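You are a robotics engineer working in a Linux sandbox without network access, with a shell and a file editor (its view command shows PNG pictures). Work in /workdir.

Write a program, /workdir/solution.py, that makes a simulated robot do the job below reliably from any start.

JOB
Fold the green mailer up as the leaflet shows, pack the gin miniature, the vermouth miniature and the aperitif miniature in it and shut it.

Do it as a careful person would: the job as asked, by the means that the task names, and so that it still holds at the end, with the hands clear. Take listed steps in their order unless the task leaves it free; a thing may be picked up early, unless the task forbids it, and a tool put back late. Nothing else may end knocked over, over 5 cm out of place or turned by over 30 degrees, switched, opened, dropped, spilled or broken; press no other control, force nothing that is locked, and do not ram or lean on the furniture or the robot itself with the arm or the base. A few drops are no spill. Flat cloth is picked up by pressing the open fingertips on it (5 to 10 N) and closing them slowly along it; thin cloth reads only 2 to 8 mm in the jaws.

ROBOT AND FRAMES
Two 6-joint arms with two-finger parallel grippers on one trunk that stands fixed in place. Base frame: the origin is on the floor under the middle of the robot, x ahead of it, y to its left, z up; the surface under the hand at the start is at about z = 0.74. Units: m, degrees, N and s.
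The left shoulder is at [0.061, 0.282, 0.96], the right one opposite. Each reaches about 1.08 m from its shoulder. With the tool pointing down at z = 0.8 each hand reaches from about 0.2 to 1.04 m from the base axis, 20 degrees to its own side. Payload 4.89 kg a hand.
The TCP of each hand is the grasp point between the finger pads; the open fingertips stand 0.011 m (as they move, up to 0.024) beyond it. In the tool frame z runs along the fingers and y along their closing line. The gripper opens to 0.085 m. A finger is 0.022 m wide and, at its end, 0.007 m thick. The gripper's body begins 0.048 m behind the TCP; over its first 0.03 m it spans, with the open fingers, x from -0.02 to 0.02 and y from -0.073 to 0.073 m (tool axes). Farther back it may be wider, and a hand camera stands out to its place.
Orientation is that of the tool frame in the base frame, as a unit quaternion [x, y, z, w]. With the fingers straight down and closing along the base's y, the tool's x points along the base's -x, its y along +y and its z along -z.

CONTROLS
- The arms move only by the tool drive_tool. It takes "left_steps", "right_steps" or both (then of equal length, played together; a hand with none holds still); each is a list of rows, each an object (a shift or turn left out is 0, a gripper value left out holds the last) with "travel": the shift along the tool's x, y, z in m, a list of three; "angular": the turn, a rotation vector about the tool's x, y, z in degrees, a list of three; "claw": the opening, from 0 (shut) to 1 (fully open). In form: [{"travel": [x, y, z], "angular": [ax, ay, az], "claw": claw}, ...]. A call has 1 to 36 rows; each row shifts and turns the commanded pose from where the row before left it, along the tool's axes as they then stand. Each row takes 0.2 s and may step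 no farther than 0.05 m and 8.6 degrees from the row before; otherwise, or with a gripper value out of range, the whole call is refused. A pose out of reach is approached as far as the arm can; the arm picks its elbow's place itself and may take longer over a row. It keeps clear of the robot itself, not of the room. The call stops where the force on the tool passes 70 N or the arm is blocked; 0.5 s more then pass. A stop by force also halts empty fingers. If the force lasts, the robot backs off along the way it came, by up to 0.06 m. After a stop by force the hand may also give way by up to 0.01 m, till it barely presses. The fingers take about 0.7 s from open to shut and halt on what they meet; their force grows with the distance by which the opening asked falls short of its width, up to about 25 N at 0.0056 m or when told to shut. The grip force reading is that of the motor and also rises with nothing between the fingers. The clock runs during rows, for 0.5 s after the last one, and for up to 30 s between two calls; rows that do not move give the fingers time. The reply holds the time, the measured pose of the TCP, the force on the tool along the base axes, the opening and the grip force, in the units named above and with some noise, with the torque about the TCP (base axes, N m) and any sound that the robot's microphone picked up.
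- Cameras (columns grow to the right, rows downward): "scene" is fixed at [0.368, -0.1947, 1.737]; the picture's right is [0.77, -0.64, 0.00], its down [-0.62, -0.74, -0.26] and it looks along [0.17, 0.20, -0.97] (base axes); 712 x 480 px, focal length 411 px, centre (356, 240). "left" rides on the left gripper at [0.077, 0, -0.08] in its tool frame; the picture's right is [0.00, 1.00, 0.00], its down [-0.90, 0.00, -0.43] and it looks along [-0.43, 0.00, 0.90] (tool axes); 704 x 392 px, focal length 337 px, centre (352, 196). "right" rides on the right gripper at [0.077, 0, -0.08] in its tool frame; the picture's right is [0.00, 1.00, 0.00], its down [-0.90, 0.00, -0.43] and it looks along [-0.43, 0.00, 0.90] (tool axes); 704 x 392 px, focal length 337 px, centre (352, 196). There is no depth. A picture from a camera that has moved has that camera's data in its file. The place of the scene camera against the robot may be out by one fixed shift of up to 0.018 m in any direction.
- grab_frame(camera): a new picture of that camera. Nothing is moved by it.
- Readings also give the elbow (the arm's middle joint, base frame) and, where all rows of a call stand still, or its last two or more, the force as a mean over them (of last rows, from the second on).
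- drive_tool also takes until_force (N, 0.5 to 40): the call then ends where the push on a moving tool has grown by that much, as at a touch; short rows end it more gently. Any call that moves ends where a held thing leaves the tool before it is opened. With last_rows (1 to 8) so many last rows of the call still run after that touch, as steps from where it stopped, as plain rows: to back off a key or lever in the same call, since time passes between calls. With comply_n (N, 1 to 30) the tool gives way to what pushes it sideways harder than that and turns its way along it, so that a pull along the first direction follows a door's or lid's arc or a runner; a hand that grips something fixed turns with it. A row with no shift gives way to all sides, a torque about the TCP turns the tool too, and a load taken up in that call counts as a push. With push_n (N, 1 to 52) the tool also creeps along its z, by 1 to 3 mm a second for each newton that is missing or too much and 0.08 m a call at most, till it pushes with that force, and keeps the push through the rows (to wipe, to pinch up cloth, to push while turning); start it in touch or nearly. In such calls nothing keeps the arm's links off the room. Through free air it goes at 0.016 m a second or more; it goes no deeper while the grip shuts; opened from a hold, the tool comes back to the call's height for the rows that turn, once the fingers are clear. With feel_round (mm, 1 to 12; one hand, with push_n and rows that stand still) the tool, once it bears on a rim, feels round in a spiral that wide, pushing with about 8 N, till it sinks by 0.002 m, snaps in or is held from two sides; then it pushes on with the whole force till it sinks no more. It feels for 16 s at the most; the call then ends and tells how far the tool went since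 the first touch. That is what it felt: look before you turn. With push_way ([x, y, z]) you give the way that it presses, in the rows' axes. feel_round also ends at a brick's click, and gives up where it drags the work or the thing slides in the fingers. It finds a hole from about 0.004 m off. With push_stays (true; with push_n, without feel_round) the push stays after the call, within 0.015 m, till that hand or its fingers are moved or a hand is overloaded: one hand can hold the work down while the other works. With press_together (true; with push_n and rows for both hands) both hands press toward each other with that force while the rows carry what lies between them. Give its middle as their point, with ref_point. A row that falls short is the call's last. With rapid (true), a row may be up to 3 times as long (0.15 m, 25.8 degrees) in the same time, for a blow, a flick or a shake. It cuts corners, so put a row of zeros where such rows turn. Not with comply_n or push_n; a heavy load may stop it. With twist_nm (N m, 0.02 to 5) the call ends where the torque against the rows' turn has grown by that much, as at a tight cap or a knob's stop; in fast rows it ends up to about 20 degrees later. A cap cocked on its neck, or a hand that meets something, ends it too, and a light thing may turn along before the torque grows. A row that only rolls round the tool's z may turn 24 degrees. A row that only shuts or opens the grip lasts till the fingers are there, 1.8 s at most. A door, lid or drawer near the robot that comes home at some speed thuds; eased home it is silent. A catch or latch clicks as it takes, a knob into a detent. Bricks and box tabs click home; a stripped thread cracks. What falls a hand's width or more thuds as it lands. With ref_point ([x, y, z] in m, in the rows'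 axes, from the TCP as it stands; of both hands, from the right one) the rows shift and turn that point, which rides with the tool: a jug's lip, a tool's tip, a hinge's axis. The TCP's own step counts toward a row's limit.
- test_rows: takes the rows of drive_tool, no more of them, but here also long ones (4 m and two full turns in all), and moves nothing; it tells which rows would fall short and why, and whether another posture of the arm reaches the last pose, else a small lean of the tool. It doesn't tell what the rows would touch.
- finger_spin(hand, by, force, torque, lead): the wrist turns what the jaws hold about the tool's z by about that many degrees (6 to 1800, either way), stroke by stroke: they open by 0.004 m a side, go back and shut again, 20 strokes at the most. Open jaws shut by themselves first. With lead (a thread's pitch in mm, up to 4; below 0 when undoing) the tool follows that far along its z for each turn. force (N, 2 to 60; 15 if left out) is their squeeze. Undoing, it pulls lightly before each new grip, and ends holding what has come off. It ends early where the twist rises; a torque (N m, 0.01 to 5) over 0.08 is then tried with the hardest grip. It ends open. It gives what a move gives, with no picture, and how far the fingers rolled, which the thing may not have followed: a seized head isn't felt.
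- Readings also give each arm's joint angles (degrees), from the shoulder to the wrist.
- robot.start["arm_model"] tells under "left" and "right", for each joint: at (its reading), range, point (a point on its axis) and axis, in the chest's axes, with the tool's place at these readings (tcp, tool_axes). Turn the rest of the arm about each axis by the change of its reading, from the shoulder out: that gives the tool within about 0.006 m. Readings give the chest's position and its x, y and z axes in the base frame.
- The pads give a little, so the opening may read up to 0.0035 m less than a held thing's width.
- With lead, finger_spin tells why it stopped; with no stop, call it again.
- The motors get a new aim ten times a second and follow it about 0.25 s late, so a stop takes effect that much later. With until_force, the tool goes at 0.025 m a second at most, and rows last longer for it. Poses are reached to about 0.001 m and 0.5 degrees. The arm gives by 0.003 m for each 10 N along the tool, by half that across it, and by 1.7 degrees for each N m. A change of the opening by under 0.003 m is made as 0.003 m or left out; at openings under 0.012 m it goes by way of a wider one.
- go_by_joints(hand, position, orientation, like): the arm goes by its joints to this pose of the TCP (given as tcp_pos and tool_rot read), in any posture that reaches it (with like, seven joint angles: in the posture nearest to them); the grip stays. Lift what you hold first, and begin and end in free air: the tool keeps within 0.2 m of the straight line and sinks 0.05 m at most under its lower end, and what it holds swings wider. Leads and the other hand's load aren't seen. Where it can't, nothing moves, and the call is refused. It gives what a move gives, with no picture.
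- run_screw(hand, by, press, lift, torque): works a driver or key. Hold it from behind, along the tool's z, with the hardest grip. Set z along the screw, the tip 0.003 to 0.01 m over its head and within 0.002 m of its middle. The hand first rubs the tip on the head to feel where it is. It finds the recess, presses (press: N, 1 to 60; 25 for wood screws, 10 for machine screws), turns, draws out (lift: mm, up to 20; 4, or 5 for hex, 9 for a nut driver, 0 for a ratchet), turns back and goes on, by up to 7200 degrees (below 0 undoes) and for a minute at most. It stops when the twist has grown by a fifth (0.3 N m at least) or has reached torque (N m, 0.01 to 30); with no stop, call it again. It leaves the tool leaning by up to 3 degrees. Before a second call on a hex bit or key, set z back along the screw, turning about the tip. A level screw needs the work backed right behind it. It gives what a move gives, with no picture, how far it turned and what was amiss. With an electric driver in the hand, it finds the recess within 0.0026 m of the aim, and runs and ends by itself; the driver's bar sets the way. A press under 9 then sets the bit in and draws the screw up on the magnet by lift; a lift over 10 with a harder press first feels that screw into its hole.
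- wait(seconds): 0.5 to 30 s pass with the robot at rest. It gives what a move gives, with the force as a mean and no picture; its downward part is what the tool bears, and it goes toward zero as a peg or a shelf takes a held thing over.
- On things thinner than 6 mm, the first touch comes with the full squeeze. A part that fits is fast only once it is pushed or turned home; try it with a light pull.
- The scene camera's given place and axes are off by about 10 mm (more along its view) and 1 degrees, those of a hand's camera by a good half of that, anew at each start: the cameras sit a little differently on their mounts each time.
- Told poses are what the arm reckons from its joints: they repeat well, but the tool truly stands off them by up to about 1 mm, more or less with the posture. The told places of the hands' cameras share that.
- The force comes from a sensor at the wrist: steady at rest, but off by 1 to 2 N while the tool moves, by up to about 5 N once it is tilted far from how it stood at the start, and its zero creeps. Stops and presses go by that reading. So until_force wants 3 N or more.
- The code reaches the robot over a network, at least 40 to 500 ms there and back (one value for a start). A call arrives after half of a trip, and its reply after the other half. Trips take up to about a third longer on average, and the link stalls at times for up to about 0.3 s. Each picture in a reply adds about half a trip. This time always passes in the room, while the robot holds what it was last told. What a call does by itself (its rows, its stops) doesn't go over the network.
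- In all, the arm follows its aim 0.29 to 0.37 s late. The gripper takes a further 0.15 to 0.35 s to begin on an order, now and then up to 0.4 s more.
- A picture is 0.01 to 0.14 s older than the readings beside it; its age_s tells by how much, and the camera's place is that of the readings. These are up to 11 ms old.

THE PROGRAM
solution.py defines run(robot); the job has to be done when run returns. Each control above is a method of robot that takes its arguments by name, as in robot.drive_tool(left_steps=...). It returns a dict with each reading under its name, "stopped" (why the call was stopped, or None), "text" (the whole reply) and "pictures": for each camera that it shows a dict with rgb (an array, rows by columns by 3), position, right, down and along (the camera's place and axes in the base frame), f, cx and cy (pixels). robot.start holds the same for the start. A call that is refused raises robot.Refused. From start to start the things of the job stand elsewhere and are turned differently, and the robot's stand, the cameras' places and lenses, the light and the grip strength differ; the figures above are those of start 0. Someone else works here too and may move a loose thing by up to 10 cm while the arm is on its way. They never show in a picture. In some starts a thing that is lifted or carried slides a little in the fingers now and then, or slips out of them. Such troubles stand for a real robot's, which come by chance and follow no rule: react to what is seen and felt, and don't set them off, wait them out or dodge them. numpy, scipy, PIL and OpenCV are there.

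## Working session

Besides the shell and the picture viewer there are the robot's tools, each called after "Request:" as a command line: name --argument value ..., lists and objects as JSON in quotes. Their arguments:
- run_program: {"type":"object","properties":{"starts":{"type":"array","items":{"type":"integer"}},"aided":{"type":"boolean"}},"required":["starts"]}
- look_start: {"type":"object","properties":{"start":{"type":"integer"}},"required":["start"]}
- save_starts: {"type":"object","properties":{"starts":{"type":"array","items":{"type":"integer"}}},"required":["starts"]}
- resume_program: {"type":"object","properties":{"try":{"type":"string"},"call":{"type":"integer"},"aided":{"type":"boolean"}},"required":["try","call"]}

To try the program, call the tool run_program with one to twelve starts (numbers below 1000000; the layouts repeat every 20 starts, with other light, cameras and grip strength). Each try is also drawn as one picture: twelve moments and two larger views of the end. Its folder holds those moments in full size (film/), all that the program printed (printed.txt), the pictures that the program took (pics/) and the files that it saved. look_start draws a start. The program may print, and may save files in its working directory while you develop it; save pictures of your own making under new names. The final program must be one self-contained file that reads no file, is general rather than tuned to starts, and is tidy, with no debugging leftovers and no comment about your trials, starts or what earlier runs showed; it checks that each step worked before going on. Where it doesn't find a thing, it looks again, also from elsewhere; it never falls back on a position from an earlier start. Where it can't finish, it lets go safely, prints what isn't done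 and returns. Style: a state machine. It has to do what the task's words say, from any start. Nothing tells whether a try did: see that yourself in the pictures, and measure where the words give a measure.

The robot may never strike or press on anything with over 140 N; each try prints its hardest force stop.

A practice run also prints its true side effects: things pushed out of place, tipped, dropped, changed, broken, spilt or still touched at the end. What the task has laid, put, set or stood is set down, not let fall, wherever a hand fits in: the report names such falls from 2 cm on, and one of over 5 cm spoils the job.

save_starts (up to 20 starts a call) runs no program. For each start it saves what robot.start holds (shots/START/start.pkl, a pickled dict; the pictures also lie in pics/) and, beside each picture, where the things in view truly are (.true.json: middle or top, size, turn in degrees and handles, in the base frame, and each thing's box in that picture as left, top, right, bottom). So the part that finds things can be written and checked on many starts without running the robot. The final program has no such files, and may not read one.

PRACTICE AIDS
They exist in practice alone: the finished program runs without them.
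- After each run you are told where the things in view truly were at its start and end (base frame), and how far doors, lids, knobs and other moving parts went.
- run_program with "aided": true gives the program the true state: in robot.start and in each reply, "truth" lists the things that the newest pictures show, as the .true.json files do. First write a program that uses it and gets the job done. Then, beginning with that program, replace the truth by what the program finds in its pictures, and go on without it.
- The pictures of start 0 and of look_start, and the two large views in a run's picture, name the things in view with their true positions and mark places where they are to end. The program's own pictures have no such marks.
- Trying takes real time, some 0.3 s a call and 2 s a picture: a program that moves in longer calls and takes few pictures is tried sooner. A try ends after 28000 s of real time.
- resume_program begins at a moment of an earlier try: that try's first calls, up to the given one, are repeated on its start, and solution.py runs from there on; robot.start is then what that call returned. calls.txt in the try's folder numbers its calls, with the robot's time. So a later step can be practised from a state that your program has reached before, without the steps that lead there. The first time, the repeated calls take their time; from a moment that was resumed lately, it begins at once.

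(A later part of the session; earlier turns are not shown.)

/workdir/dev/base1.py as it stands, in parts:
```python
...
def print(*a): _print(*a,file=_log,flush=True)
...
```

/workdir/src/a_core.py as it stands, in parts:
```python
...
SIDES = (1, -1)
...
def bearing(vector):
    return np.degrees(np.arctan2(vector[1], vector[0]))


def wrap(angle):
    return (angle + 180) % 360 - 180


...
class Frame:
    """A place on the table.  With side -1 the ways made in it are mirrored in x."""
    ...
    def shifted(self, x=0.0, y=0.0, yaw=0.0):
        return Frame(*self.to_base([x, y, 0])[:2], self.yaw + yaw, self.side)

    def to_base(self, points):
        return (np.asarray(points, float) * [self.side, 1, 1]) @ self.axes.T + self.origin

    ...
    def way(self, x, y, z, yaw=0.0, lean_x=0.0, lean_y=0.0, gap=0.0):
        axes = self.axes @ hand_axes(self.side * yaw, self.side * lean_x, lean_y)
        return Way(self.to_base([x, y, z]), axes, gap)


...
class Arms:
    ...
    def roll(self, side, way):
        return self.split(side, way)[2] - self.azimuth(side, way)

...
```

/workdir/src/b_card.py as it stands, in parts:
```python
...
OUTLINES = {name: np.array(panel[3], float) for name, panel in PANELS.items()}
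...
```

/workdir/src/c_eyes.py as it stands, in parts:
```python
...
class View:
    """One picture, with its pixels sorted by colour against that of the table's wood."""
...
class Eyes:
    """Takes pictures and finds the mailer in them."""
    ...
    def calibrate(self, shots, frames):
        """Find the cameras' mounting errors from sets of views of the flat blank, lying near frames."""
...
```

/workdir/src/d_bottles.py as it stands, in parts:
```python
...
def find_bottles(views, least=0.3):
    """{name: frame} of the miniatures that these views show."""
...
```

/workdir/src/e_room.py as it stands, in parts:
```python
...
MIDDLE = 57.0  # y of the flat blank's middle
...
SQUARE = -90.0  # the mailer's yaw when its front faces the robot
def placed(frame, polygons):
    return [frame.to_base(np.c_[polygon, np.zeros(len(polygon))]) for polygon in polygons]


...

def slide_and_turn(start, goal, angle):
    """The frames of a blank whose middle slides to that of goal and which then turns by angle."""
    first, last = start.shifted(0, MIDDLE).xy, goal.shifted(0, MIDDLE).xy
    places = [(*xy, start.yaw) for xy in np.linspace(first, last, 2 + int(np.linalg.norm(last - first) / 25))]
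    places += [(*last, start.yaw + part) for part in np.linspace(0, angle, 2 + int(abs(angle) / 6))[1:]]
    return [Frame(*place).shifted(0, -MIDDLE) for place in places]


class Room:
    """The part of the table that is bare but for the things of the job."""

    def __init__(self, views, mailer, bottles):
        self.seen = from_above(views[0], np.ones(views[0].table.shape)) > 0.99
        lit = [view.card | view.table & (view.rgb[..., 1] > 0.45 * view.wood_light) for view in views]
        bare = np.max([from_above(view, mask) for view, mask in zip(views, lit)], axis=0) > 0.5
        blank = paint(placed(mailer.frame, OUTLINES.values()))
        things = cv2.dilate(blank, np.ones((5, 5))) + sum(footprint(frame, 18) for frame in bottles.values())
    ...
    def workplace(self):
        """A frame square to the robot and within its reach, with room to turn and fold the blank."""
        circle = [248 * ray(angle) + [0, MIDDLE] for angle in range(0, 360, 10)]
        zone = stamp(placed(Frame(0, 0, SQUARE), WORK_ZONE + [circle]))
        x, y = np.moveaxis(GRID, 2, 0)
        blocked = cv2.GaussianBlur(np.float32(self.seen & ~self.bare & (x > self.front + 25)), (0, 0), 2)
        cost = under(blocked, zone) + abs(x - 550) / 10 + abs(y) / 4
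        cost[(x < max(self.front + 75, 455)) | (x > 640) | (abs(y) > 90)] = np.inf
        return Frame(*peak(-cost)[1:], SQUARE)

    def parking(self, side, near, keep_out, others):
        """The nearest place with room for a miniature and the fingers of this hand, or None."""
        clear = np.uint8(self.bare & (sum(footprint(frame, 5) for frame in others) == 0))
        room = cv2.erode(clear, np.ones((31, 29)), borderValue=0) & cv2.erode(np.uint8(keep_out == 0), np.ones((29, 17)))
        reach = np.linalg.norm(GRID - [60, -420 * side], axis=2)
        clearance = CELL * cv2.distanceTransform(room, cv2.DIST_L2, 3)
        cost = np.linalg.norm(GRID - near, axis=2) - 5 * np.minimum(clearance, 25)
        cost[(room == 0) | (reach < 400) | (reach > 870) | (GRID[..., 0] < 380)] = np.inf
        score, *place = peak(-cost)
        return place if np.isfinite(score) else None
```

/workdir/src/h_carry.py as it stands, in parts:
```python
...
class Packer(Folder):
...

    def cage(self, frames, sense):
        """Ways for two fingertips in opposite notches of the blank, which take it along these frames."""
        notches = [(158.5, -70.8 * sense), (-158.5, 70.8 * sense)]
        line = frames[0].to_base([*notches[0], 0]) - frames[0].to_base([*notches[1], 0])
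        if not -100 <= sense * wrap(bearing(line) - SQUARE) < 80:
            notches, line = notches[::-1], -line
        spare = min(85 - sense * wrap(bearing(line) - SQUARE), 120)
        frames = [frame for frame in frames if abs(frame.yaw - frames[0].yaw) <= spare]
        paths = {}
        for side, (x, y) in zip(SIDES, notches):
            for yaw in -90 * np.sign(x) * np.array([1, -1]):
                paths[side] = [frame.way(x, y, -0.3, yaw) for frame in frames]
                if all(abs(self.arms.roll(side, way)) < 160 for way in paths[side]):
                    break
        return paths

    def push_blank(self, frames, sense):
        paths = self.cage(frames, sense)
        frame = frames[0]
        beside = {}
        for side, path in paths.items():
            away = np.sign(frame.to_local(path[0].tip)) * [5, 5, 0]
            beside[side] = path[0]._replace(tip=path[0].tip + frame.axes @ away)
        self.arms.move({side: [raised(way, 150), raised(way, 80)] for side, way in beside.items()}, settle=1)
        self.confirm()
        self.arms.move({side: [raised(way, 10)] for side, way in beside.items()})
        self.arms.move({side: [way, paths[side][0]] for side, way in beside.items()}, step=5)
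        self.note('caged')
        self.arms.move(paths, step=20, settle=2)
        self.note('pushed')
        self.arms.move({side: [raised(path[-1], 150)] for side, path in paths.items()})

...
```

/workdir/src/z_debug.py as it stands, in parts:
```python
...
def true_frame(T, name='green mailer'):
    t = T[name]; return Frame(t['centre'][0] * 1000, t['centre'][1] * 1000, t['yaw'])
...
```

```bash
cd /workdir && cat src/i_job.py src/x_dev.py src/z_debug.py dev/mk dev/L dev/mont.py dev/vt1.py
```

```text
# ---------------------------------------------------------------- the job

class Job(Packer):
    def __init__(self, robot):
        super().__init__(robot)
        self.room = self.goal = None
        self.bottles = {}
        self.packed = []

    def observe(self):
        self.both(Frame(max(self.mailer.frame.xy[0], 500), self.mailer.frame.xy[1], SQUARE), (220, -60, 210, 60, 30, -12))
        views = self.eyes.look()
        self.locate(views)
        self.bottles.update(find_bottles(views))

    def locate(self, views):
        rough = self.eyes.search(views, self.mailer, self.mailer.frame.yaw + np.arange(-20, 21, 4))
        self.mailer, share = self.eyes.refine(views, rough, {})

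    def survey(self):
        self.both(Frame(620, 0, SQUARE), (380, -40, 330, 90, 12))
        shots, flat = [self.eyes.look()], Mailer(Frame(600, 0, 0))
        frames = [self.eyes.search(shots[0][:1], flat, range(-180, 180, 4)).frame]
        x, y = frames[0].shifted(0, MIDDLE).xy
        for frame, pose in ((Frame(max(x, 540), y, SQUARE), (200, -190, 300, 15, 20, -10)),
                            (Frame(x, y, SQUARE), (190, 0, 220, 120, 10))):
            self.both(frame, pose)
            shots.append(self.eyes.look())
            frames.append(self.eyes.search(shots[-1], flat, frames[0].yaw + np.arange(-12, 13, 4)).frame)
        self.mailer, share = self.eyes.calibrate(shots, frames)
        self.bottles = find_bottles(sum(shots, []))
        self.room = Room([views[0] for views in shots], self.mailer, self.bottles)
        self.goal = self.room.workplace()
        return "clear"

    def route(self):
        return slide_and_turn(self.mailer.frame, self.goal, wrap(self.goal.yaw - self.mailer.frame.yaw))

    def handy(self, name, frame):
        """Whether the packing grip has room: the camera leans neither over the mailer nor far back."""
        grip = frame.shifted(yaw=GRIPS[name].turn)
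        x, y, _ = self.goal.to_local(grip.to_base([0, -130, 0]))
        return abs(x) > 200 and y < 260 and 390 < np.linalg.norm(frame.xy - [60, -420 * np.sign(x)]) < 880

    def clear(self):
        swept = paint([part for frame in self.route() for part in placed(frame, OUTLINES.values())])
        keep_out = cv2.dilate(swept, np.ones((7, 7))) | paint(placed(self.goal, WORK_ZONE))
        for name, frame in self.bottles.items():
            if (footprint(frame, 0) & keep_out).any() or not self.handy(name, frame):
                others = [other for key, other in self.bottles.items() if key != name]
                own = 1 if frame.xy[1] < self.goal.xy[1] else -1
                for self.side in (own, -own):
                    place = self.room.parking(self.side, frame.xy, keep_out, others)
                    if place:
                        break
                self.go(other=[(-330, 0, 250, -90, -10)], frame=self.goal)
                self.park(name, frame, place, 45)
                self.bottles[name] = Frame(*place, SQUARE + GRIPS[name].turn)
                self.observe()
                return "clear"
        return "place"

    def place(self):
        x, y, _ = self.goal.to_local(self.mailer.frame.origin)
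        need = wrap(self.goal.yaw - self.mailer.frame.yaw)
        if abs(x) < 18 and -12 < y < 8 and abs(need) < 4:
            return "walls"
        self.push_blank(self.route(), 1 if need > 0 else -1)
        self.observe()
        return "clear"

    def walls(self):
        self.side = 1
        self.lift_front()
        self.raise_walls()
        self.observe()
        return "back"

    def back(self):
        self.crease_back()
        self.crease_front()
        self.observe()
        return "ears"

    def ears(self):
        for self.side in SIDES:
            self.hold_floor()
            self.crease_ear(1)
            self.crease_ear(-1)
            self.leave_floor()
            self.observe()
        return "sides"

    def sides(self):
        for self.side in SIDES:
            self.hold_floor()
            if self.side == 1:
                self.square_back()
                self.square_front()
            self.lift_side()
            self.roll_side()
            self.leave_floor()
            self.observe()
        return "pack"

    def pack(self):
        for name in BOTTLES:
            frame = self.bottles[name]
            self.side = 1 if frame.xy[1] < self.goal.xy[1] else -1
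            self.go([(290, -20, 170, 0, 10)], [(-290, -20, 200, -45, -15)])
            self.stow(name, frame)
            self.observe()
        return "wings"

    def wings(self):
        for self.side in SIDES:
            self.crease_wing()
            self.observe()
        return "lid"

    def lid(self):
        self.side = 1
        self.shut_lid()
        self.observe()
        return "done"

import base64, zlib
class Spy:
    def __init__(s, robot): s.r = robot; s.T = {}; s.pics = {}; s.Refused = robot.Refused; s.start = robot.start; s.n = 0
    def __getattr__(s, name):
        def call(**k):
            r = getattr(s.r, name)(**k); s.T.update(truth_of(r)); s.n += 1
            if name == 'grab_frame': s.pics[k['camera']] = r['pictures'][k['camera']]
            return r
        return call
def freeze(v):
    if isinstance(v, Frame): return ('#F', *v.xy, v.yaw)
    if isinstance(v, Mailer): return ('#M', freeze(v.frame), v.angles)
    if isinstance(v, Room): return ('#R', v.__dict__)
    if type(v) is dict: return {k: freeze(x) for k, x in v.items()}
    return v
def thaw(v):
    if type(v) is dict: return {k: thaw(x) for k, x in v.items()}
    if type(v) is tuple and v and isinstance(v[0], str):
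        if v[0] == '#F': return Frame(*v[1:])
        if v[0] == '#M': return Mailer(thaw(v[1]), v[2])
        if v[0] == '#R': r = Room.__new__(Room); r.__dict__ = v[1]; return r
    return v
class Dev(Job):
    def __init__(s, robot):
        s.spy = Spy(robot); super().__init__(s.spy); s.sets = []; s.seen = {}; s.saved = {}; s.state = getattr(s, 'state', 'survey')
        if RESUME:
            d = thaw(pickle.loads(zlib.decompress(base64.b64decode(RESUME)))); s.eyes.errors, s.eyes.wood, n = d.pop('_'); s.spy.n += n; s.__dict__.update(d)
    def save(s):
        s.saved[s.spy.n] = zlib.compress(pickle.dumps(freeze({**{k: v for k, v in s.__dict__.items() if k not in ('spy', 'arms', 'eyes', 'sets', 'saved', 'robot', 'views')}, '_': (s.eyes.errors, s.eyes.wood, s.spy.n)})))
        pickle.dump(s.saved, open('saved.pkl', 'wb'))
    def changes(s):
        A = true_angles(s.spy.T); D = {n: a for n, a in A.items() if abs(a - s.seen.get(n, 0)) > 1.5}; s.seen.update(D); return angles_text(D)
    def note(s, tag):
        F = s.mailer.frame.mirror(s.side); A = s.arms
        if not QUIET: log('  #%d %s' % (s.spy.n, tag), ' | '.join(f"{HAND[k][0]} {f3(F.to_local(A.measured(k).tip))} F {f3(A.force(k) @ F.axes * [s.side, 1, 1])}" + (f" w{A.gap(k):.0f}" if A.gap(k) > 1 else '') for k in (s.side, -s.side)), s.changes(), A.heard)
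    def dump(s, tag):
        s.sets.append({'tag': tag, 'n': s.spy.n, 'pics': dict(s.spy.pics), 'truth': dict(s.spy.T), 'errors': dict(s.eyes.errors), 'wood': s.eyes.wood, 'frame': (*s.mailer.frame.xy, s.mailer.frame.yaw), 'angles': s.mailer.angles})
        pickle.dump(s.sets, open('sets.pkl', 'wb'))
    def shot(s, c, tag=''):
        s.k = getattr(s, 'k', 0) + 1; im = s.spy.grab_frame(camera=c)['pictures'][c]['rgb'][:, :, ::-1].copy()
        cv2.putText(im, f'{s.k} {tag}', (5, 20), 0, 0.6, (0, 255, 255), 2); cv2.imwrite(f's{s.k:02d}.png', im)
    def locate(s, views):
        s.dump(s.state)
        s.mailer = Mailer(true_frame(s.spy.T), true_angles(s.spy.T))
        log('#%d seen' % s.spy.n, f3([*s.mailer.frame.xy, s.mailer.frame.yaw]), s.changes())
def run(robot):
    J = Dev(robot)
    if 'experiment' in globals(): return experiment(J)
    for _ in range(30):
        if J.state == 'done': break
        J.save(); log('== #%d' % J.spy.n, J.state, 't=%.0f' % J.arms.reply['clock'])
        try: J.state = getattr(J, J.state)()
        except Setback as e:
            log('SETBACK', e); J.note('at'); break


# ======================================================= development only
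import pickle, time
_log = open("log.txt", "w")
def log(*a):
    print(*a, file=_log, flush=True)
def f3(v): return ','.join('%.1f' % x for x in v)
def truth_of(reply):
    return {t['name']: t for t in reply.get('truth', [])}
def true_frame(T, name='green mailer'):
    t = T[name]; return Frame(t['centre'][0] * 1000, t['centre'][1] * 1000, t['yaw'])
TN = {'front wall': 'front', 'back wall': 'back', 'lid': 'lid', 'tuck flap': 'tuck'}
for _s, _n in ((1, 'right '), (-1, 'left ')):
    TN.update({_n + a: (b, _s) for a, b in (('front ear', 'front ear'), ('back ear', 'back ear'), ('lid wing', 'wing'), ('outer wall', 'outer'), ('wall top', 'top'), ('inner wall', 'inner'))})
def short(n): return n[0].upper() if isinstance(n, str) else ('r' if n[1] > 0 else 'l') + ''.join(w[0] for w in n[0].split()).upper()
def true_angles(T): return {TN[n[13:]]: t['now'] for n, t in T.items() if n[13:] in TN and 'now' in t}
def angles_text(A): return ' '.join('%s=%.0f' % (short(n), a) for n, a in sorted(A.items(), key=lambda k: short(k[0])))
#!/usr/bin/env python3
"""dev/mk [-e experiment.py] [-q] [run call]: build solution.py with the debug harness"""
import sys,glob,pickle,base64,ast,os
os.chdir('/workdir'); a=sys.argv[1:]; extra=''; quiet='-q' in a; a=[x for x in a if x!='-q']
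if a[:1]==['-e']: extra=open(a[1]).read(); a=a[2:]
res=base64.b64encode(pickle.load(open(f'runs/{a[0]}/saved.pkl','rb'))[int(a[1])]).decode() if a else ''
s=''.join(open(f).read() for f in sorted(glob.glob('src/[a-i]_*.py'))+['src/z_debug.py'])+f'RESUME={res!r}\nQUIET={quiet}\n'+open('src/x_dev.py').read()+extra
ast.parse(s); open('solution.py','w').write(s)
#!/bin/bash
cut -c1-200 $(ls -d /workdir/runs/*|tail -1)/log.txt
import sys,glob,cv2,numpy as np,os
d=sys.argv[1] if len(sys.argv)>1 and sys.argv[1]!='-' else sorted(glob.glob('/workdir/runs/*'))[-1]
fs=sorted(glob.glob(d+'/s[0-9]*.png'))
if len(sys.argv)>2: fs=[d+'/s%02d.png'%int(k) for k in sys.argv[2].split(',')]
ims=[]
for f in fs:
    im=cv2.imread(f)
    if im.shape[0]>400: im=im[44:436,4:708]
    ims.append(cv2.resize(im,(704,392)))
nc=2 if len(ims)<=6 else 3
if nc==3: ims=[cv2.resize(i,(528,294),interpolation=cv2.INTER_AREA) for i in ims]
while len(ims)%nc: ims.append(np.zeros_like(ims[0]))
cv2.imwrite('/workdir/v/a.jpg',np.vstack([np.hstack(ims[k:k+nc]) for k in range(0,len(ims),nc)]),[1,90])
print(d,len(fs))
import sys,pickle,time,numpy as np,os
os.makedirs('/tmp/dry',exist_ok=True); os.chdir('/tmp/dry')
exec(''.join(open('/workdir/src/'+f).read() for f in ('a_core.py','b_card.py','c_eyes.py','d_bottles.py','e_room.py','z_debug.py')))
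np.set_printoptions(precision=2,suppress=True,linewidth=200)
def overlay(view,mailer,reach=4):
    im=np.clip(view.rgb[:,:,::-1]*1.3,0,255).astype(np.uint8).copy()
    for n,o in OUTLINES.items(): cv2.polylines(im,[np.int32(np.round(8*np.clip(view.project(mailer.on_face(n,o,view.eye)),-3000,3000)))],True,(255,255,0),1,cv2.LINE_AA,3)
    for n,(p,nn,px) in view.edges(mailer,reach).items():
        for q in px: cv2.circle(im,(int(round(q[0])),int(round(q[1]))),1,(0,0,255),-1)
    return im
if __name__=='__main__':
  for s in (0,5,14):
    S=pickle.load(open(f'/workdir/runs/039_start{s}/sets.pkl','rb')); E=Eyes(None)
    shots=[[View(c,p,E.wood) for c,p in x['pics'].items()] for x in S[:3]]
    T=true_frame(S[0]['truth']); t=time.time()
    m=E.search(shots[0][:1],Mailer(Frame(600,0,0)),range(-180,180,4)); t1=time.time()
    print(s,'coarse',m.frame.xy-T.xy,wrap(m.frame.yaw-T.yaw),'%.1fs'%(t1-t))
    for sub in ((0,1,2),(0,1),(0,2)):
        E.errors={c:np.zeros(6) for c in E.errors}; t1=time.time()
        m2,share=E.calibrate([shots[i] for i in sub],[m.frame]*len(sub))
        print('  cal',sub,m2.frame.xy-T.xy,'%.2f'%wrap(m2.frame.yaw-T.yaw),'share %.2f %.1fs'%(share,time.time()-t1),*E.errors.values())
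    E.errors={c:np.zeros(6) for c in E.errors}; m2,share=E.calibrate(shots,[m.frame]*3)
    print('  rms',np.array([np.sqrt(np.mean(v.misfit(m2,v.edges(m2,3))**2)) for vs in shots for v in vs]))
    V=[View(c,p,E.wood) for c,p in S[-1]['pics'].items()]; T=true_frame(S[-1]['truth'])
    for v in V: v.correct(E.errors[v.camera])
    m=E.search(V,m2,range(-180,180,4))
    for vs in ([V[0]],[V[1]],[V[2]],V):
        m3,share=E.refine(vs,m,{}); print('  after',[v.camera for v in vs],m3.frame.xy-T.xy,'%.2f'%wrap(m3.frame.yaw-T.yaw),'%.2f'%share)
    if s==5: cv2.imwrite('/workdir/v/a.jpg',np.vstack([cv2.resize(overlay(v,m2),None,fx=2,fy=2,interpolation=cv2.INTER_CUBIC) for v in (shots[2][1],shots[2][2])]),[1,88])
```

View /workdir/start0/pics/000_scene.png

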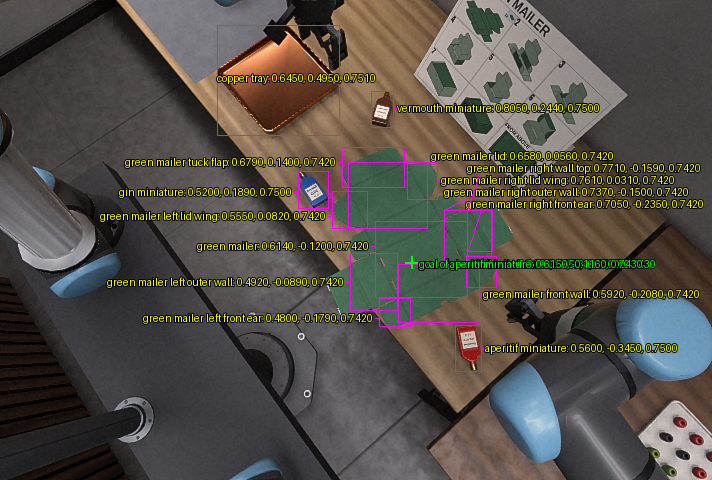

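```bash
cd /workdir && ls v runs | tr '\n' ' '; ls runs/044*; cat dev/model.py | head -80; cat dev/vt6.py
```

```text
runs: 002_start0 003_start9 004_start9 005_start9 006_start9 007_start9 008_start9 009_start9 010_start9 011_start9 012_start9 013_start9 014_start9 015_start9 016_start9 017_start9 018_start9 019_start9 020_start9 021_start9 022_start9 023_start9 024_start9 025_start9 026_start9 027_start9 028_start9 029_start9 030_start9 031_start9 032_start9 033_start9 034_start9 035_start9 036_start9 037_start9 038_start9 039_start0 039_start1 039_start13 039_start14 039_start15 039_start19 039_start5 039_start6 040_start19 041_start1 041_start10 041_start11 041_start12 041_start13 041_start15 041_start16 041_start19 041_start2 041_start3 041_start4 041_start6 042_start0 043_start0 044_start0  v: a.jpg a.png b.png c.png sc0.jpg sc12.jpg sc18.jpg sc6.jpg top.jpg calls.txt
film
film.png
log.txt
pics
printed.txt
s01.png
s02.png
s03.png
s04.png
s05.png
solution.py
"""offline models: card, gripper, arm.  mm."""
import numpy as np, cv2
from scipy.spatial.transform import Rotation as Rot
def rect(x0,x1,y0,y1): return [(x0,y0),(x1,y0),(x1,y1),(x0,y1)]
PAN={'B':(None,None,None,rect(-93.4,93.4,-59,59)),
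 'FW':('B',(0,-59),(0,-1),rect(-90,90,-124,-59)),
 'BW':('B',(0,59),(0,1),rect(-90,90,59,124)),
 'L':('BW',(0,124),(0,1),rect(-82,82,124,238.7)),
 'TF':('L',(0,238.7),(0,1),[(-76.5,238.7),(76.5,238.7),(76.5,278),(70.6,292),(56.5,298),(-56.5,298),(-70.6,292),(-76.5,278)])}
for n,s in (('R',1),('L',-1)):
    m=lambda P:[(s*x,y) for x,y in P]
    ear=[(90,62),(141,62.5),(144.5,66.5),(144.5,107),(120,120),(90,122)]
    PAN[n+'FE']=('FW',(s*90,0),(s,0),m([(x,-y) for x,y in ear]))
    PAN[n+'BE']=('BW',(s*90,0),(s,0),m(ear))
    PAN[n+'OW']=('B',(s*93.4,0),(s,0),m(rect(93.4,158.4,-60.5,60.5)))
    PAN[n+'WT']=(n+'OW',(s*158.4,0),(s,0),m(rect(158.4,165,-57,57)))
    PAN[n+'IW']=(n+'WT',(s*165,0),(s,0),m([(165,-56.5),(228.5,-54),(228.5,54),(165,56.5)]))
    PAN[n+'LW']=('L',(s*82,0),(s,0),m([(82,127),(102,132),(117,144),(130,160),(137,175),(137,214),(125,230),(82,233)]))
def frames(A):
    F={}
    for n,(par,p,d,_) in PAN.items():
        if par is None: F[n]=(np.eye(3),np.array([0,0,1.5])); continue
        R0,t0=F[par]; p=np.array([*p,0.]); R=Rot.from_rotvec(np.cross([*d,0.],[0,0,1.])*np.radians(A.get(n,0))).as_matrix()
        F[n]=(R0@R,t0+R0@(p-R@p))
    return F
def polydist(P,q):
    P=np.array(P,float); a=P; b=np.roll(P,-1,0); e=b-a
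    w=q[:,None]-a; t=np.clip((w*e).sum(2)/(e*e).sum(1),0,1)
    d=np.linalg.norm(w-t[...,None]*e,axis=2).min(1)
    c=e[:,0]*w[...,1]-e[:,1]*w[...,0]
    return np.where((c>=0).all(1)|(c<=0).all(1),0,d)
def prism(P,x0,x1,h):
    P=np.array(P,float); out=[]
    xs=np.linspace(x0,x1,int((x1-x0)/h)+2)
    for a,b in zip(P,np.roll(P,-1,0)):
        for t in np.linspace(0,1,int(np.linalg.norm(b-a)/h)+2): out+=[(x,*(a+t*(b-a))) for x in xs]
    g=np.array([(y,z) for y in np.arange(P[:,0].min(),P[:,0].max(),h) for z in np.arange(P[:,1].min(),P[:,1].max(),h)])
    if len(g):
        g=g[polydist(P,g)==0]; out+=[(x,*v) for v in g for x in (x0,x1)]
    return np.array(out)
def bar(a,b,r):
    a=np.array(a,float); b=np.array(b,float); e=(b-a)/np.linalg.norm(b-a)*r; n=np.array([-e[1],e[0]])
    return [a-e,a-.7*e+.7*n,a+n,b+n,b+.7*e+.7*n,b+e,b+.7*e-.7*n,b-n,a-n,a-.7*e-.7*n]
_g={}
def grip(claw):
    """points in the tool frame with origin at the fingertip middle -> dict part: points"""
    k=round(claw,2)
    if k in _g: return _g[k]
    w=claw*42.7; J=np.array([w+7.5,-44.5]); S=np.array([13.2,J[1]-np.sqrt(57.5**2-(J[0]-13.2)**2)])
    a=np.arctan2(37,44)-np.arctan2(J[0]-S[0],J[1]-S[1]); D=S+[17.4,-6]; K=D+[31.5*np.cos(a)+3.7*np.sin(a),31.5*np.sin(a)-3.7*np.cos(a)]
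    C=J+[18,-6.5]
    one={'pad':prism(rect(w,w+7.3,-37.5,0),-11,11,2),'fol':prism([(w+6,-7),(w+13.5,-8),(w+30.5,-48),(w+28,-56),(w+2,-48)],-12.5,12.5,2.5),
         'link':np.vstack([prism(bar(S,J,6),-19.5,19.5,3),prism(bar(C,K,6),-7,7,3),prism(bar(K,D,7),-11,11,4)])}
    out={n:np.vstack([p,p*[1,-1,1]]) for n,p in one.items()}
    z0=S[1]+8; th=np.linspace(0,2*np.pi,60)
    out['body']=np.vstack([prism(rect(-38,38,z0-20,z0),-22,22,4)]+[np.c_[r*np.cos(th),r*1.05*np.sin(th),np.full(60,z)] for z,r in [(z0-5,30)]+[(z,38) for z in np.arange(z0-15,-230,-4)]])
    from_tcp=np.sqrt(57.5**2-(claw*42.6-5.7)**2)-33
    c=prism(rect(-21,21,-28,2),-16,16,4)@Rot.from_euler('y',-25.5,degrees=True).as_matrix().T+[77,0,-80-from_tcp]
    out['cam']=np.vstack([c,prism(rect(-12,12,-125-from_tcp,-110-from_tcp),35,80,4)])
    out['knob']=prism(rect(-25,25,-111-from_tcp,-69-from_tcp),-66,-30,4)
    _g[k]=out; return out
def clear(A,p,R,claw=0,lim=8):
    F=frames(A); res={}
    for part,P in grip(claw).items():
        W=P@R.T+p
        if W[:,2].min()<lim: res['table']=min(res.get('table',(99,'')),(round(W[:,2].min(),1),part))
        for n,(Rn,t) in F.items():
            q=(W-t)@Rn; q=q[abs(q[:,2])<lim+1.5]
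            if not len(q): continue
            d=polydist(PAN[n][3],q[:,:2]); z=abs(q[:,2])-1.5
            d=np.where(d>0,np.hypot(d,np.maximum(z,0)),z).min()
            if d<lim: res[n]=min(res.get(n,(99,'')),(round(d,1),part))
    return ' '.join(f'{n}:{v[0]}{v[1][0]}' for n,v in res.items())
def ik(hand,tcp,R):
    """base frame mm -> joints, capsules; None if out of reach"""
    M=np.diag([1,1 if hand=='right' else -1,1.]); p=M@tcp; zt=M@R[:,2]; xt=M@R[:,0]
    B=np.array([60,-420,960.]); W=p-242*zt-B
    q1=np.arctan2(W[1],W[0])-np.arcsin(134/np.hypot(*W[:2])); u=np.array([np.cos(q1),np.sin(q1),0]); v=np.array([-u[1],u[0],0]); z=np.array([0,0,1.])
    n=np.cross(v,zt); n/=np.linalg.norm(n); W2=W+100*n; a,h=W2@u,W2[2]; r=np.hypot(a,h)
    if r>816: return None
import sys; sys.path.insert(0,'/workdir/dev')
from vt1 import *
import glob
ims=[]
for f in sorted(glob.glob('/workdir/runs/0[34][19]_start*/sets.pkl')):
    s=int(f.split('start')[1].split('/')[0]); S=pickle.load(open(f,'rb'))[:3]; E=Eyes(None); t=time.time()
    shots=[[View(c,p,E.wood) for c,p in x['pics'].items()] for x in S]; T={}
    for x in S: T.update(x['truth'])
    m=E.search(shots[0][:1],Mailer(Frame(600,0,0)),range(-180,180,4)); m,share=E.calibrate(shots,[m.frame]*3)
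    B=find_bottles([v for vs in shots for v in vs]); R=Room([v for vs in shots for v in vs],m,B); G=R.workplace(); P=true_frame(T)
    print(s,'front',R.front,'goal',G.xy,'foot',GRID[...,0][~R.bare&(GRID[...,0]>650)&(abs(GRID[...,1]-G.xy[1])<80)].min()-G.xy[0],end=' | ')
    im=np.dstack([from_above(shots[0][0],shots[0][0].rgb[...,k]) for k in (2,1,0)]); im[~R.bare]*=0.45; im[~R.bare,0]+=50
    sweep=paint([p for fr in slide_and_turn(m.frame,G,wrap(G.yaw-m.frame.yaw)) for p in placed(fr,OUTLINES.values())]); keep=cv2.dilate(sweep,np.ones((7,7)))|paint(placed(G,WORK_ZONE))
    im[cv2.morphologyEx(keep,cv2.MORPH_GRADIENT,np.ones((2,2)))>0]=(0,255,255)
    for n,b in list(B.items()):
        if (footprint(b,5)&keep).any():
            side=1 if b.xy[1]<m.frame.xy[1] else -1
            p=R.parking(side,b.xy,keep,[o for k,o in B.items() if k!=n])
            if p is None: print('   no parking',n); continue
            B[n]=Frame(*p,90); im[footprint(B[n],0)>0]={'gin':(255,0,0),'vermouth':(0,60,120),'aperitif':(0,0,255)}[n]
    im=np.clip(im[::-1,::-1][20:245],0,255).astype(np.uint8).copy(); cv2.putText(im,str(s),(4,20),0,.7,(0,255,255),2); ims.append(im)
while len(ims)%4: ims.append(0*ims[0])
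cv2.imwrite('/workdir/v/a.jpg',np.vstack([np.hstack(ims[k:k+4]) for k in range(0,len(ims),4)]))
```

```bash
cd /workdir && python3 - <<'E'
import json,glob,numpy as np
for s in range(20):
    f=glob.glob(f'shots/{s}/**/*scene*.true.json',recursive=True)
    T=json.load(open(f[0]))
    T=T if isinstance(T,list) else T.get('things',T)
    d={t['name']:t for t in T}
    def p(n):
        t=d.get(n); return '(%4d,%4d,%4d)'%(t['centre'][0]*1000,t['centre'][1]*1000,t['yaw']) if t else '      None      '
    print(s,p('green mailer'),p('gin miniature'),p('vermouth miniature'),p('aperitif miniature'),[ (n,p(n)) for n in d if 'mailer' not in n and 'miniature' not in n])
E
```

```text
0 ( 614,-120, -14) ( 520, 189,  -7) ( 805, 244, -55) ( 560,-345, 149) [('copper tray', '( 645, 495, -90)')]
1 ( 494, 161,-133) ( 379, 333,  76) ( 711, 367,  73) ( 414,-300, 115) []
2 ( 417,  79, -77) ( 483, 323,-100) ( 692, 320,  95) ( 599,-225, 140) []
3 ( 505, -21,-110) ( 519, 224, -88) ( 743, 168, -28) ( 635,-398,  66) [('copper tray', '( 595, 445, -90)')]
4 ( 572,  37,  39) ( 445, 370,  98) ( 657, 295,  10) ( 556,-213, 114) [('copper tray', '( 545, 595, -90)')]
5 ( 582,   4,-102) ( 496, 274, -17) ( 692, 240, 105) ( 790,-258,-114) []
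6 ( 376,  90, -92) ( 466, 321, 108) ( 626, 256, 167) ( 676,-292, 174) []
7 ( 495, -11, -80) ( 490, 281, 144) ( 733, 264,  19) ( 593,-362, -90) []
8 ( 540,  36,-128) ( 663, 400,-123) ( 771, 399, 171) ( 623,-275,-122) []
9 ( 551,  15, -80) ( 777, 257,  93) ( 693, 346, -60) ( 698,-203, -96) []
10 ( 580,  90, -96) ( 565, 430, -80) ( 791, 345, 176) ( 692,-217, -70) []
11 ( 548, 110,-161) ( 781, 408,  16) ( 558, 327, 172) ( 505,-239,  33) [('copper tray', '( 595, 595, -90)')]
12 ( 477,  23,-103) ( 665, 218,-118) ( 550, 343, -86) ( 662,-169,-109) [('copper tray', '( 545, 545, -90)')]
13 ( 745, -91,  83) ( 658, 134,-125) ( 874, 262,  71) ( 556,-328, 170) [('copper tray', '( 645, 445, -90)')]
14 ( 608,-110, -99) ( 562, 218, 164) ( 790, 145,-162) ( 681,-360, -81) [('copper tray', '( 645, 445, -90)')]
15 ( 725, -17,-156) ( 521, 192, 178) ( 711, 308,  38) ( 585,-199,  53) [('copper tray', '( 695, 545, -90)')]
16 ( 505,  68,-112) ( 450, 285,  -3) ( 657, 264,  49) ( 463,-349, 128) [('copper tray', '( 545, 495, -90)')]
17 ( 594,  60,-174) ( 496, 287,-162) ( 722, 263, -20) ( 590,-358, 117) [('copper tray', '( 595, 495, -90)')]
18 ( 483, 129, -86) ( 546, 378,  -4) ( 776, 342, 134) ( 743,-201,-143) []
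19 ( 513, 140, -64) ( 525, 401, -73) ( 660, 349,  33) ( 433,-210, -48) []
```

```bash
cd /workdir && python3 - <<'E'
import cv2,glob,numpy as np
ims=[]
for s in (6,2):
    f=glob.glob(f'shots/{s}/**/*scene*.png',recursive=True)[0]; im=cv2.imread(f); ims.append(im)
cv2.imwrite('v/a.jpg',np.hstack(ims))
E
```

```text
(no output)
```

View /workdir/v/a.jpg

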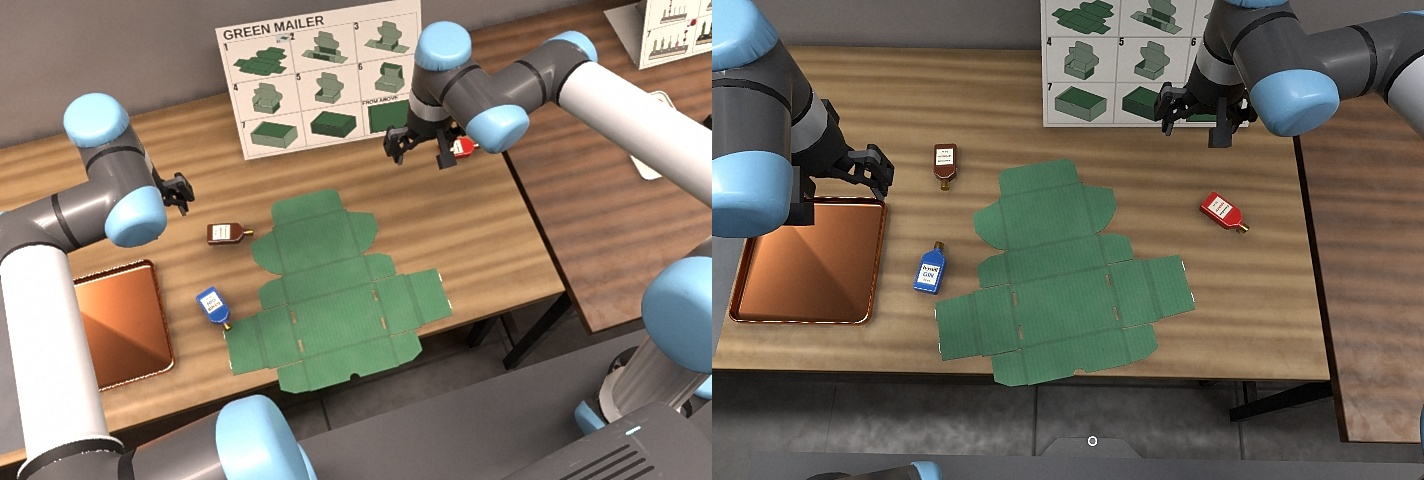

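View /workdir/v/c.png

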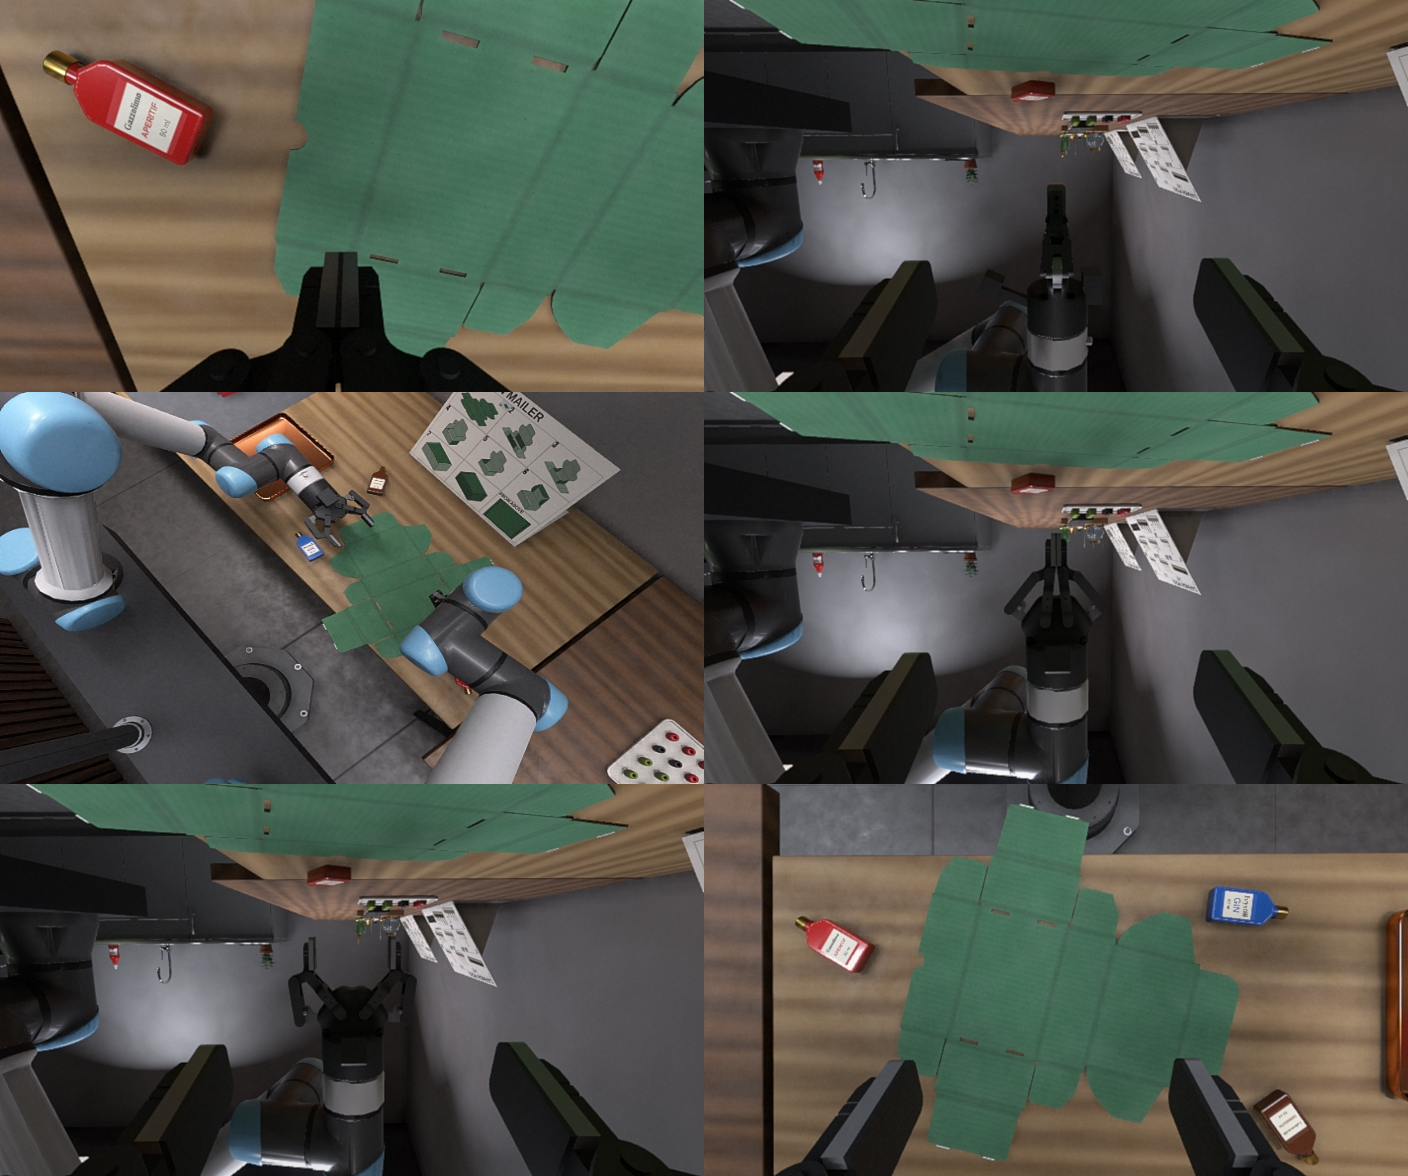

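```bash
cd /workdir && cat > dev/vt7.py <<'E'
import sys; sys.path.insert(0,'/workdir/dev')
from vt1 import *
import glob,json
for s in range(20):
    st=pickle.load(open(f'/workdir/shots/{s}/start.pkl','rb')); E=Eyes(None)
    T=json.load(open(glob.glob(f'/workdir/shots/{s}/**/*scene*.true.json',recursive=True)[0])); T=T if isinstance(T,list) else T['things']; T={t['name']:t for t in T}
    fs=glob.glob(f'/workdir/runs/0[34][19]_start{s}/sets.pkl')
    if fs:
        S=pickle.load(open(fs[0],'rb'))[:3]; shots=[[View(c,p,E.wood) for c,p in x['pics'].items()] for x in S]
    else: shots=[[View(c,st['pictures'][c],E.wood) for c in ('scene','left','right')]]
    m,share=E.calibrate(shots,[true_frame(T)]*len(shots))
    B=find_bottles([v for vs in shots for v in vs]); R=Room([vs[0] for vs in shots],m,B); F=true_frame(T)
    near=[min(F.to_base([158.5,-70.8*k,0])[0],F.to_base([-158.5,70.8*k,0])[0])-R.front for k in (1,-1)]
    pts=np.vstack(placed(F,OUTLINES.values()))
    G=R.workplace()
    print(s,'*' if fs else ' ','front %.0f yaw %.0f'%(R.front,F.yaw),'notch',np.round(near),'nearest %.0f far %.0f'%(pts[:,0].min()-R.front,pts[:,0].max()-R.front),'goal',G.xy)
E
python3 dev/vt7.py
```

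```text
0 * front 444 yaw -14 notch [33. -1.] nearest -64 far 404 goal [552.   0.]
1 * front 296 yaw -133 notch [ 38. 142.] nearest 3 far 459 goal [456.   0.]
2 * front 296 yaw -77 notch [88. 16.] nearest -23 far 424 goal [476.   0.]
3 * front 392 yaw -110 notch [ -8. 101.] nearest -40 far 413 goal [548.   0.]
4 * front 344 yaw 39 notch [ 60. 149.] nearest -13 far 439 goal [488.   0.]
5 * front 396 yaw -102 notch [ 84. 150.] nearest 44 far 489 goal [548.   0.]
6 * front 296 yaw -92 notch [ 4. 15.] nearest -47 far 380 goal [456.   0.]
7   front 396 yaw -80 notch [57.  2.] nearest -40 far 402 goal [472. -44.]
8   front 400 yaw -128 notch [-13.  98.] nearest -43 far 413 goal [476.   4.]
9   front 392 yaw -80 notch [117.  62.] nearest 20 far 462 goal [548.   0.]
10 * front 396 yaw -96 notch [ 97. 130.] nearest 51 far 486 goal [548.   0.]
11 * front 396 yaw -161 notch [-21.  25.] nearest -81 far 385 goal [548.   0.]
12 * front 344 yaw -103 notch [ 28. 100.] nearest -11 far 436 goal [528.   0.]
13 * front 448 yaw 83 notch [207. 246.] nearest -6 far 431 goal [548.   0.]
14 * front 444 yaw -99 notch [ 69. 119.] nearest 27 far 467 goal [548.   0.]
15 * front 489 yaw -156 notch [ 63. 120.] nearest 6 far 466 goal [564.   0.]
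16 * front 344 yaw -112 notch [ 36. 155.] nearest 5 far 459 goal [504.   0.]
17   front 396 yaw -174 notch [33. 48.] nearest -34 far 430 goal [536.   0.]
18   front 396 yaw -86 notch [27.  5.] nearest -43 far 388 goal [472.  88.]
19 * front 344 yaw -64 notch [163.  36.] nearest 9 far 463 goal [508.  32.]
```

```bash
cd /workdir && python3 - <<'E'
import re
def sub(f,a,b):
    s=open(f).read(); assert s.count(a)==1,(f,a,s.count(a)); open(f,'w').write(s.replace(a,b))
s=open('src/e_room.py').read()
i=s.index('def slide_and_turn'); j=s.index('class Room')
s=s[:i]+'''def notches(sense):
    """The opposite notches of the blank in which two fingertips turn it best in this sense."""
    return np.array([[158.5, -70.8 * sense, 0], [-158.5, 70.8 * sense, 0]])


'''+s[j:]
s=s.replace('(x < max(self.front + 75, 455)) | (x > 640) |','(x < np.clip(self.front + 140, 455, 630)) | (x > 640) |')
s=s.replace('''    def parking(''','''    def margin(self, frame, sense):
        """How far inside the table's front edge the nearer of two notches lies."""
        return frame.to_base(notches(sense))[:, 0].min() - self.front

    def route(self, start, goal):
        """The frames of a blank that slides to goal and then turns, with its notches over the table."""
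        angle, turning = wrap(goal.yaw - start.yaw), []
        for part in np.linspace(0, angle, 2 + int(abs(angle) / 6)):
            frame = Frame(*goal.shifted(0, MIDDLE).xy, start.yaw + part).shifted(0, -MIDDLE)
            short = max(0, 28 - self.margin(frame, 1), 28 - self.margin(frame, -1))
            turning.append(Frame(*(frame.xy + [short, 0]), frame.yaw))
        count = 1 + int(np.linalg.norm(turning[0].xy - start.xy) / 25)
        return [Frame(*xy, start.yaw) for xy in np.linspace(start.xy, turning[0].xy, count, endpoint=False)] + turning

    def parking(''')
open('src/e_room.py','w').write(s)
s=open('src/h_carry.py').read()
i=s.index('    def cage'); j=s.index('        frame = frames[0]\n')
s=s[:i]+'''    def cage(self, frames, sense, front):
        """Ways for two fingertips in opposite notches of the blank, which take it along these frames."""
        def seated(frame, x, y, yaw):
            inside = frame.to_base([x, y, 0])[0] - front
            return frame.way(x, y, np.interp(inside, [-40, -25, 4, 14], [-6, 0.3, 0.3, -1]), yaw)

        seats = notches(sense)
        line = np.subtract(*frames[0].to_base(seats))
        if not -100 <= sense * wrap(bearing(line) - SQUARE) < 80:
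            seats, line = seats[::-1], -line
        spare = min(85 - sense * wrap(bearing(line) - SQUARE), 120)
        frames = [frame for frame in frames if abs(frame.yaw - frames[0].yaw) <= spare]
        paths = {}
        for side, (x, y, _) in zip(SIDES, seats):
            for yaw in -90 * np.sign(x) * np.array([1, -1]):
                paths[side] = [seated(frame, x, y, yaw) for frame in frames]
                if all(abs(self.arms.roll(side, way)) < 160 for way in paths[side]):
                    break
        return paths

    def push_blank(self, frames, sense, front):
        paths = self.cage(frames, sense, front)
'''+s[j:]
open('src/h_carry.py','w').write(s)
sub('src/i_job.py','''        return slide_and_turn(self.mailer.frame, self.goal, wrap(self.goal.yaw - self.mailer.frame.yaw))''','''        return self.room.route(self.mailer.frame, self.goal)''')
sub('src/i_job.py','''        self.push_blank(self.route(), 1 if need > 0 else -1)
''','''        route, sense = self.route(), 1 if need > 0 else -1
        if self.room.margin(route[0], sense) < min(20, self.room.margin(route[0], -sense)):
            route, sense = [frame for frame in route if frame.yaw == route[0].yaw], -sense
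        self.push_blank(route, sense, self.room.front)
''')
sub('src/i_job.py','''        self.bottles.update(find_bottles(views))
''','''        self.bottles.update(find_bottles(views, 0.65))
''')
sub('src/i_job.py','-12 < y < 8','-6 < y < 10')
E
dev/mk
```

```text
(no output)
```

Request:
run_program --starts '[0]' --aided true

```text
start 0: the program ran to its end; ended at 126 s after 74 calls; force stops 1, the hardest at 70 N; side effects: none; picture: runs/045_start0/film.png
truly, at the start (base frame, m): green mailer middle [0.614, -0.12, 0.742], turned -14.0 degrees; gin miniature middle [0.52, 0.189, 0.75], turned -7.0 degrees; green mailer inside top [0.615, -0.116, 0.743], turned -14.0 degrees; vermouth miniature middle [0.805, 0.244, 0.75], turned -55.0 degrees; aperitif miniature middle [0.56, -0.345, 0.75], turned 149.0 degrees; green mailer tuck flap middle [0.679, 0.14, 0.742], turned to 0.0 degrees (shut 90.0, open 0.0); green mailer front wall middle [0.592, -0.208, 0.742], turned to -0.0 degrees (shut 90.0, open 0.0); green mailer right front ear middle [0.705, -0.235, 0.742], turned to -0.0 degrees (shut 90.0, open 0.0); copper tray middle [0.645, 0.495, 0.751], turned -90.0 degrees; green mailer left front ear middle [0.48, -0.179, 0.742], turned to -0.0 degrees (shut 90.0, open 0.0); green mailer lid middle [0.658, 0.056, 0.742], turned to 0.0 degrees (shut 90.0, open 0.0); green mailer left lid wing middle [0.555, 0.082, 0.742], turned to 0.0 degrees (shut 90.0, open 0.0); green mailer right outer wall middle [0.737, -0.15, 0.742], turned to -0.0 degrees (shut 90.0, open 0.0); green mailer right lid wing middle [0.761, 0.031, 0.742], turned to -0.0 degrees (shut 90.0, open 0.0); green mailer right wall top middle [0.771, -0.159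, 0.742], turned to -0.0 degrees (shut 90.0, open 0.0); green mailer left outer wall middle [0.492, -0.089, 0.742], turned to -0.1 degrees (shut 90.0, open 0.0)
truly, at the end (base frame, m): green mailer middle [0.641, -0.06, 0.742], turned -15.0 degrees; gin miniature middle [0.692, 0.309, 0.75], turned 90.0 degrees; green mailer inside top [0.642, -0.056, 0.743], turned -15.0 degrees; aperitif miniature middle [0.558, -0.355, 0.75], turned -90.0 degrees; green mailer left front ear middle [0.505, -0.117, 0.742], turned to 0.0 degrees (shut 90.0, open 0.0); green mailer right back ear middle [0.776, -0.002, 0.742], turned to 0.0 degrees (shut 90.0, open 0.0); green mailer left wall top middle [0.484, -0.019, 0.742], turned to -0.0 degrees (shut 90.0, open 0.0); green mailer right wall top middle [0.797, -0.1, 0.741], turned to 0.0 degrees (shut 90.0, open 0.0); green mailer left outer wall middle [0.519, -0.028, 0.742], turned to 0.0 degrees (shut 90.0, open 0.0); green mailer left inner wall middle [0.45, -0.01, 0.742], turned to 0.0 degrees (shut 90.0, open 0.0); green mailer right outer wall middle [0.762, -0.091, 0.742], turned to -0.0 degrees (shut 90.0, open 0.0); green mailer right inner wall middle [0.831, -0.109, 0.742], turned to 0.0 degrees (shut 90.0, open 0.0); green mailer right lid wing middle [0.789, 0.09, 0.742], turned to 0.0 degrees (shut 90.0, open 0.0); green mailer front wall middle [0.618, -0.148, 0.742], turned to 0.0 degrees (shut 90.0, open 0.0); green mailer left back ear middle [0.551, 0.057, 0.742], turned to 1.1 degrees (shut 90.0, open 0.0); green mailer back wall middle [0.664, 0.029, 0.742], turned to 0.0 degrees (shut 90.0, open 0.0)
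truly, parts that move: green mailer tuck flap turns from 90 (shut) to 0 (open) degrees: 0 at the start, 0 to 0 on the way, 0 at the end; green mailer front wall turns from 90 (shut) to 0 (open) degrees: -0 at the start, -0 to -0 on the way, 0 at the end; green mailer right front ear turns from 90 (shut) to 0 (open) degrees: -0 at the start, -0 to 0.2 on the way, 0.2 at the end; green mailer left front ear turns from 90 (shut) to 0 (open) degrees: -0 at the start, -0 to -0 on the way, 0 at the end; green mailer lid turns from 90 (shut) to 0 (open) degrees: 0 at the start, 0 to 0 on the way, 0 at the end; green mailer left lid wing turns from 90 (shut) to 0 (open) degrees: 0 at the start, 0 to 0.1 on the way, 0.1 at the end; green mailer right outer wall turns from 90 (shut) to 0 (open) degrees: -0 at the start, -0 to -0 on the way, -0 at the end; green mailer right lid wing turns from 90 (shut) to 0 (open) degrees: -0 at the start, -0 to -0 on the way, 0 at the end
```

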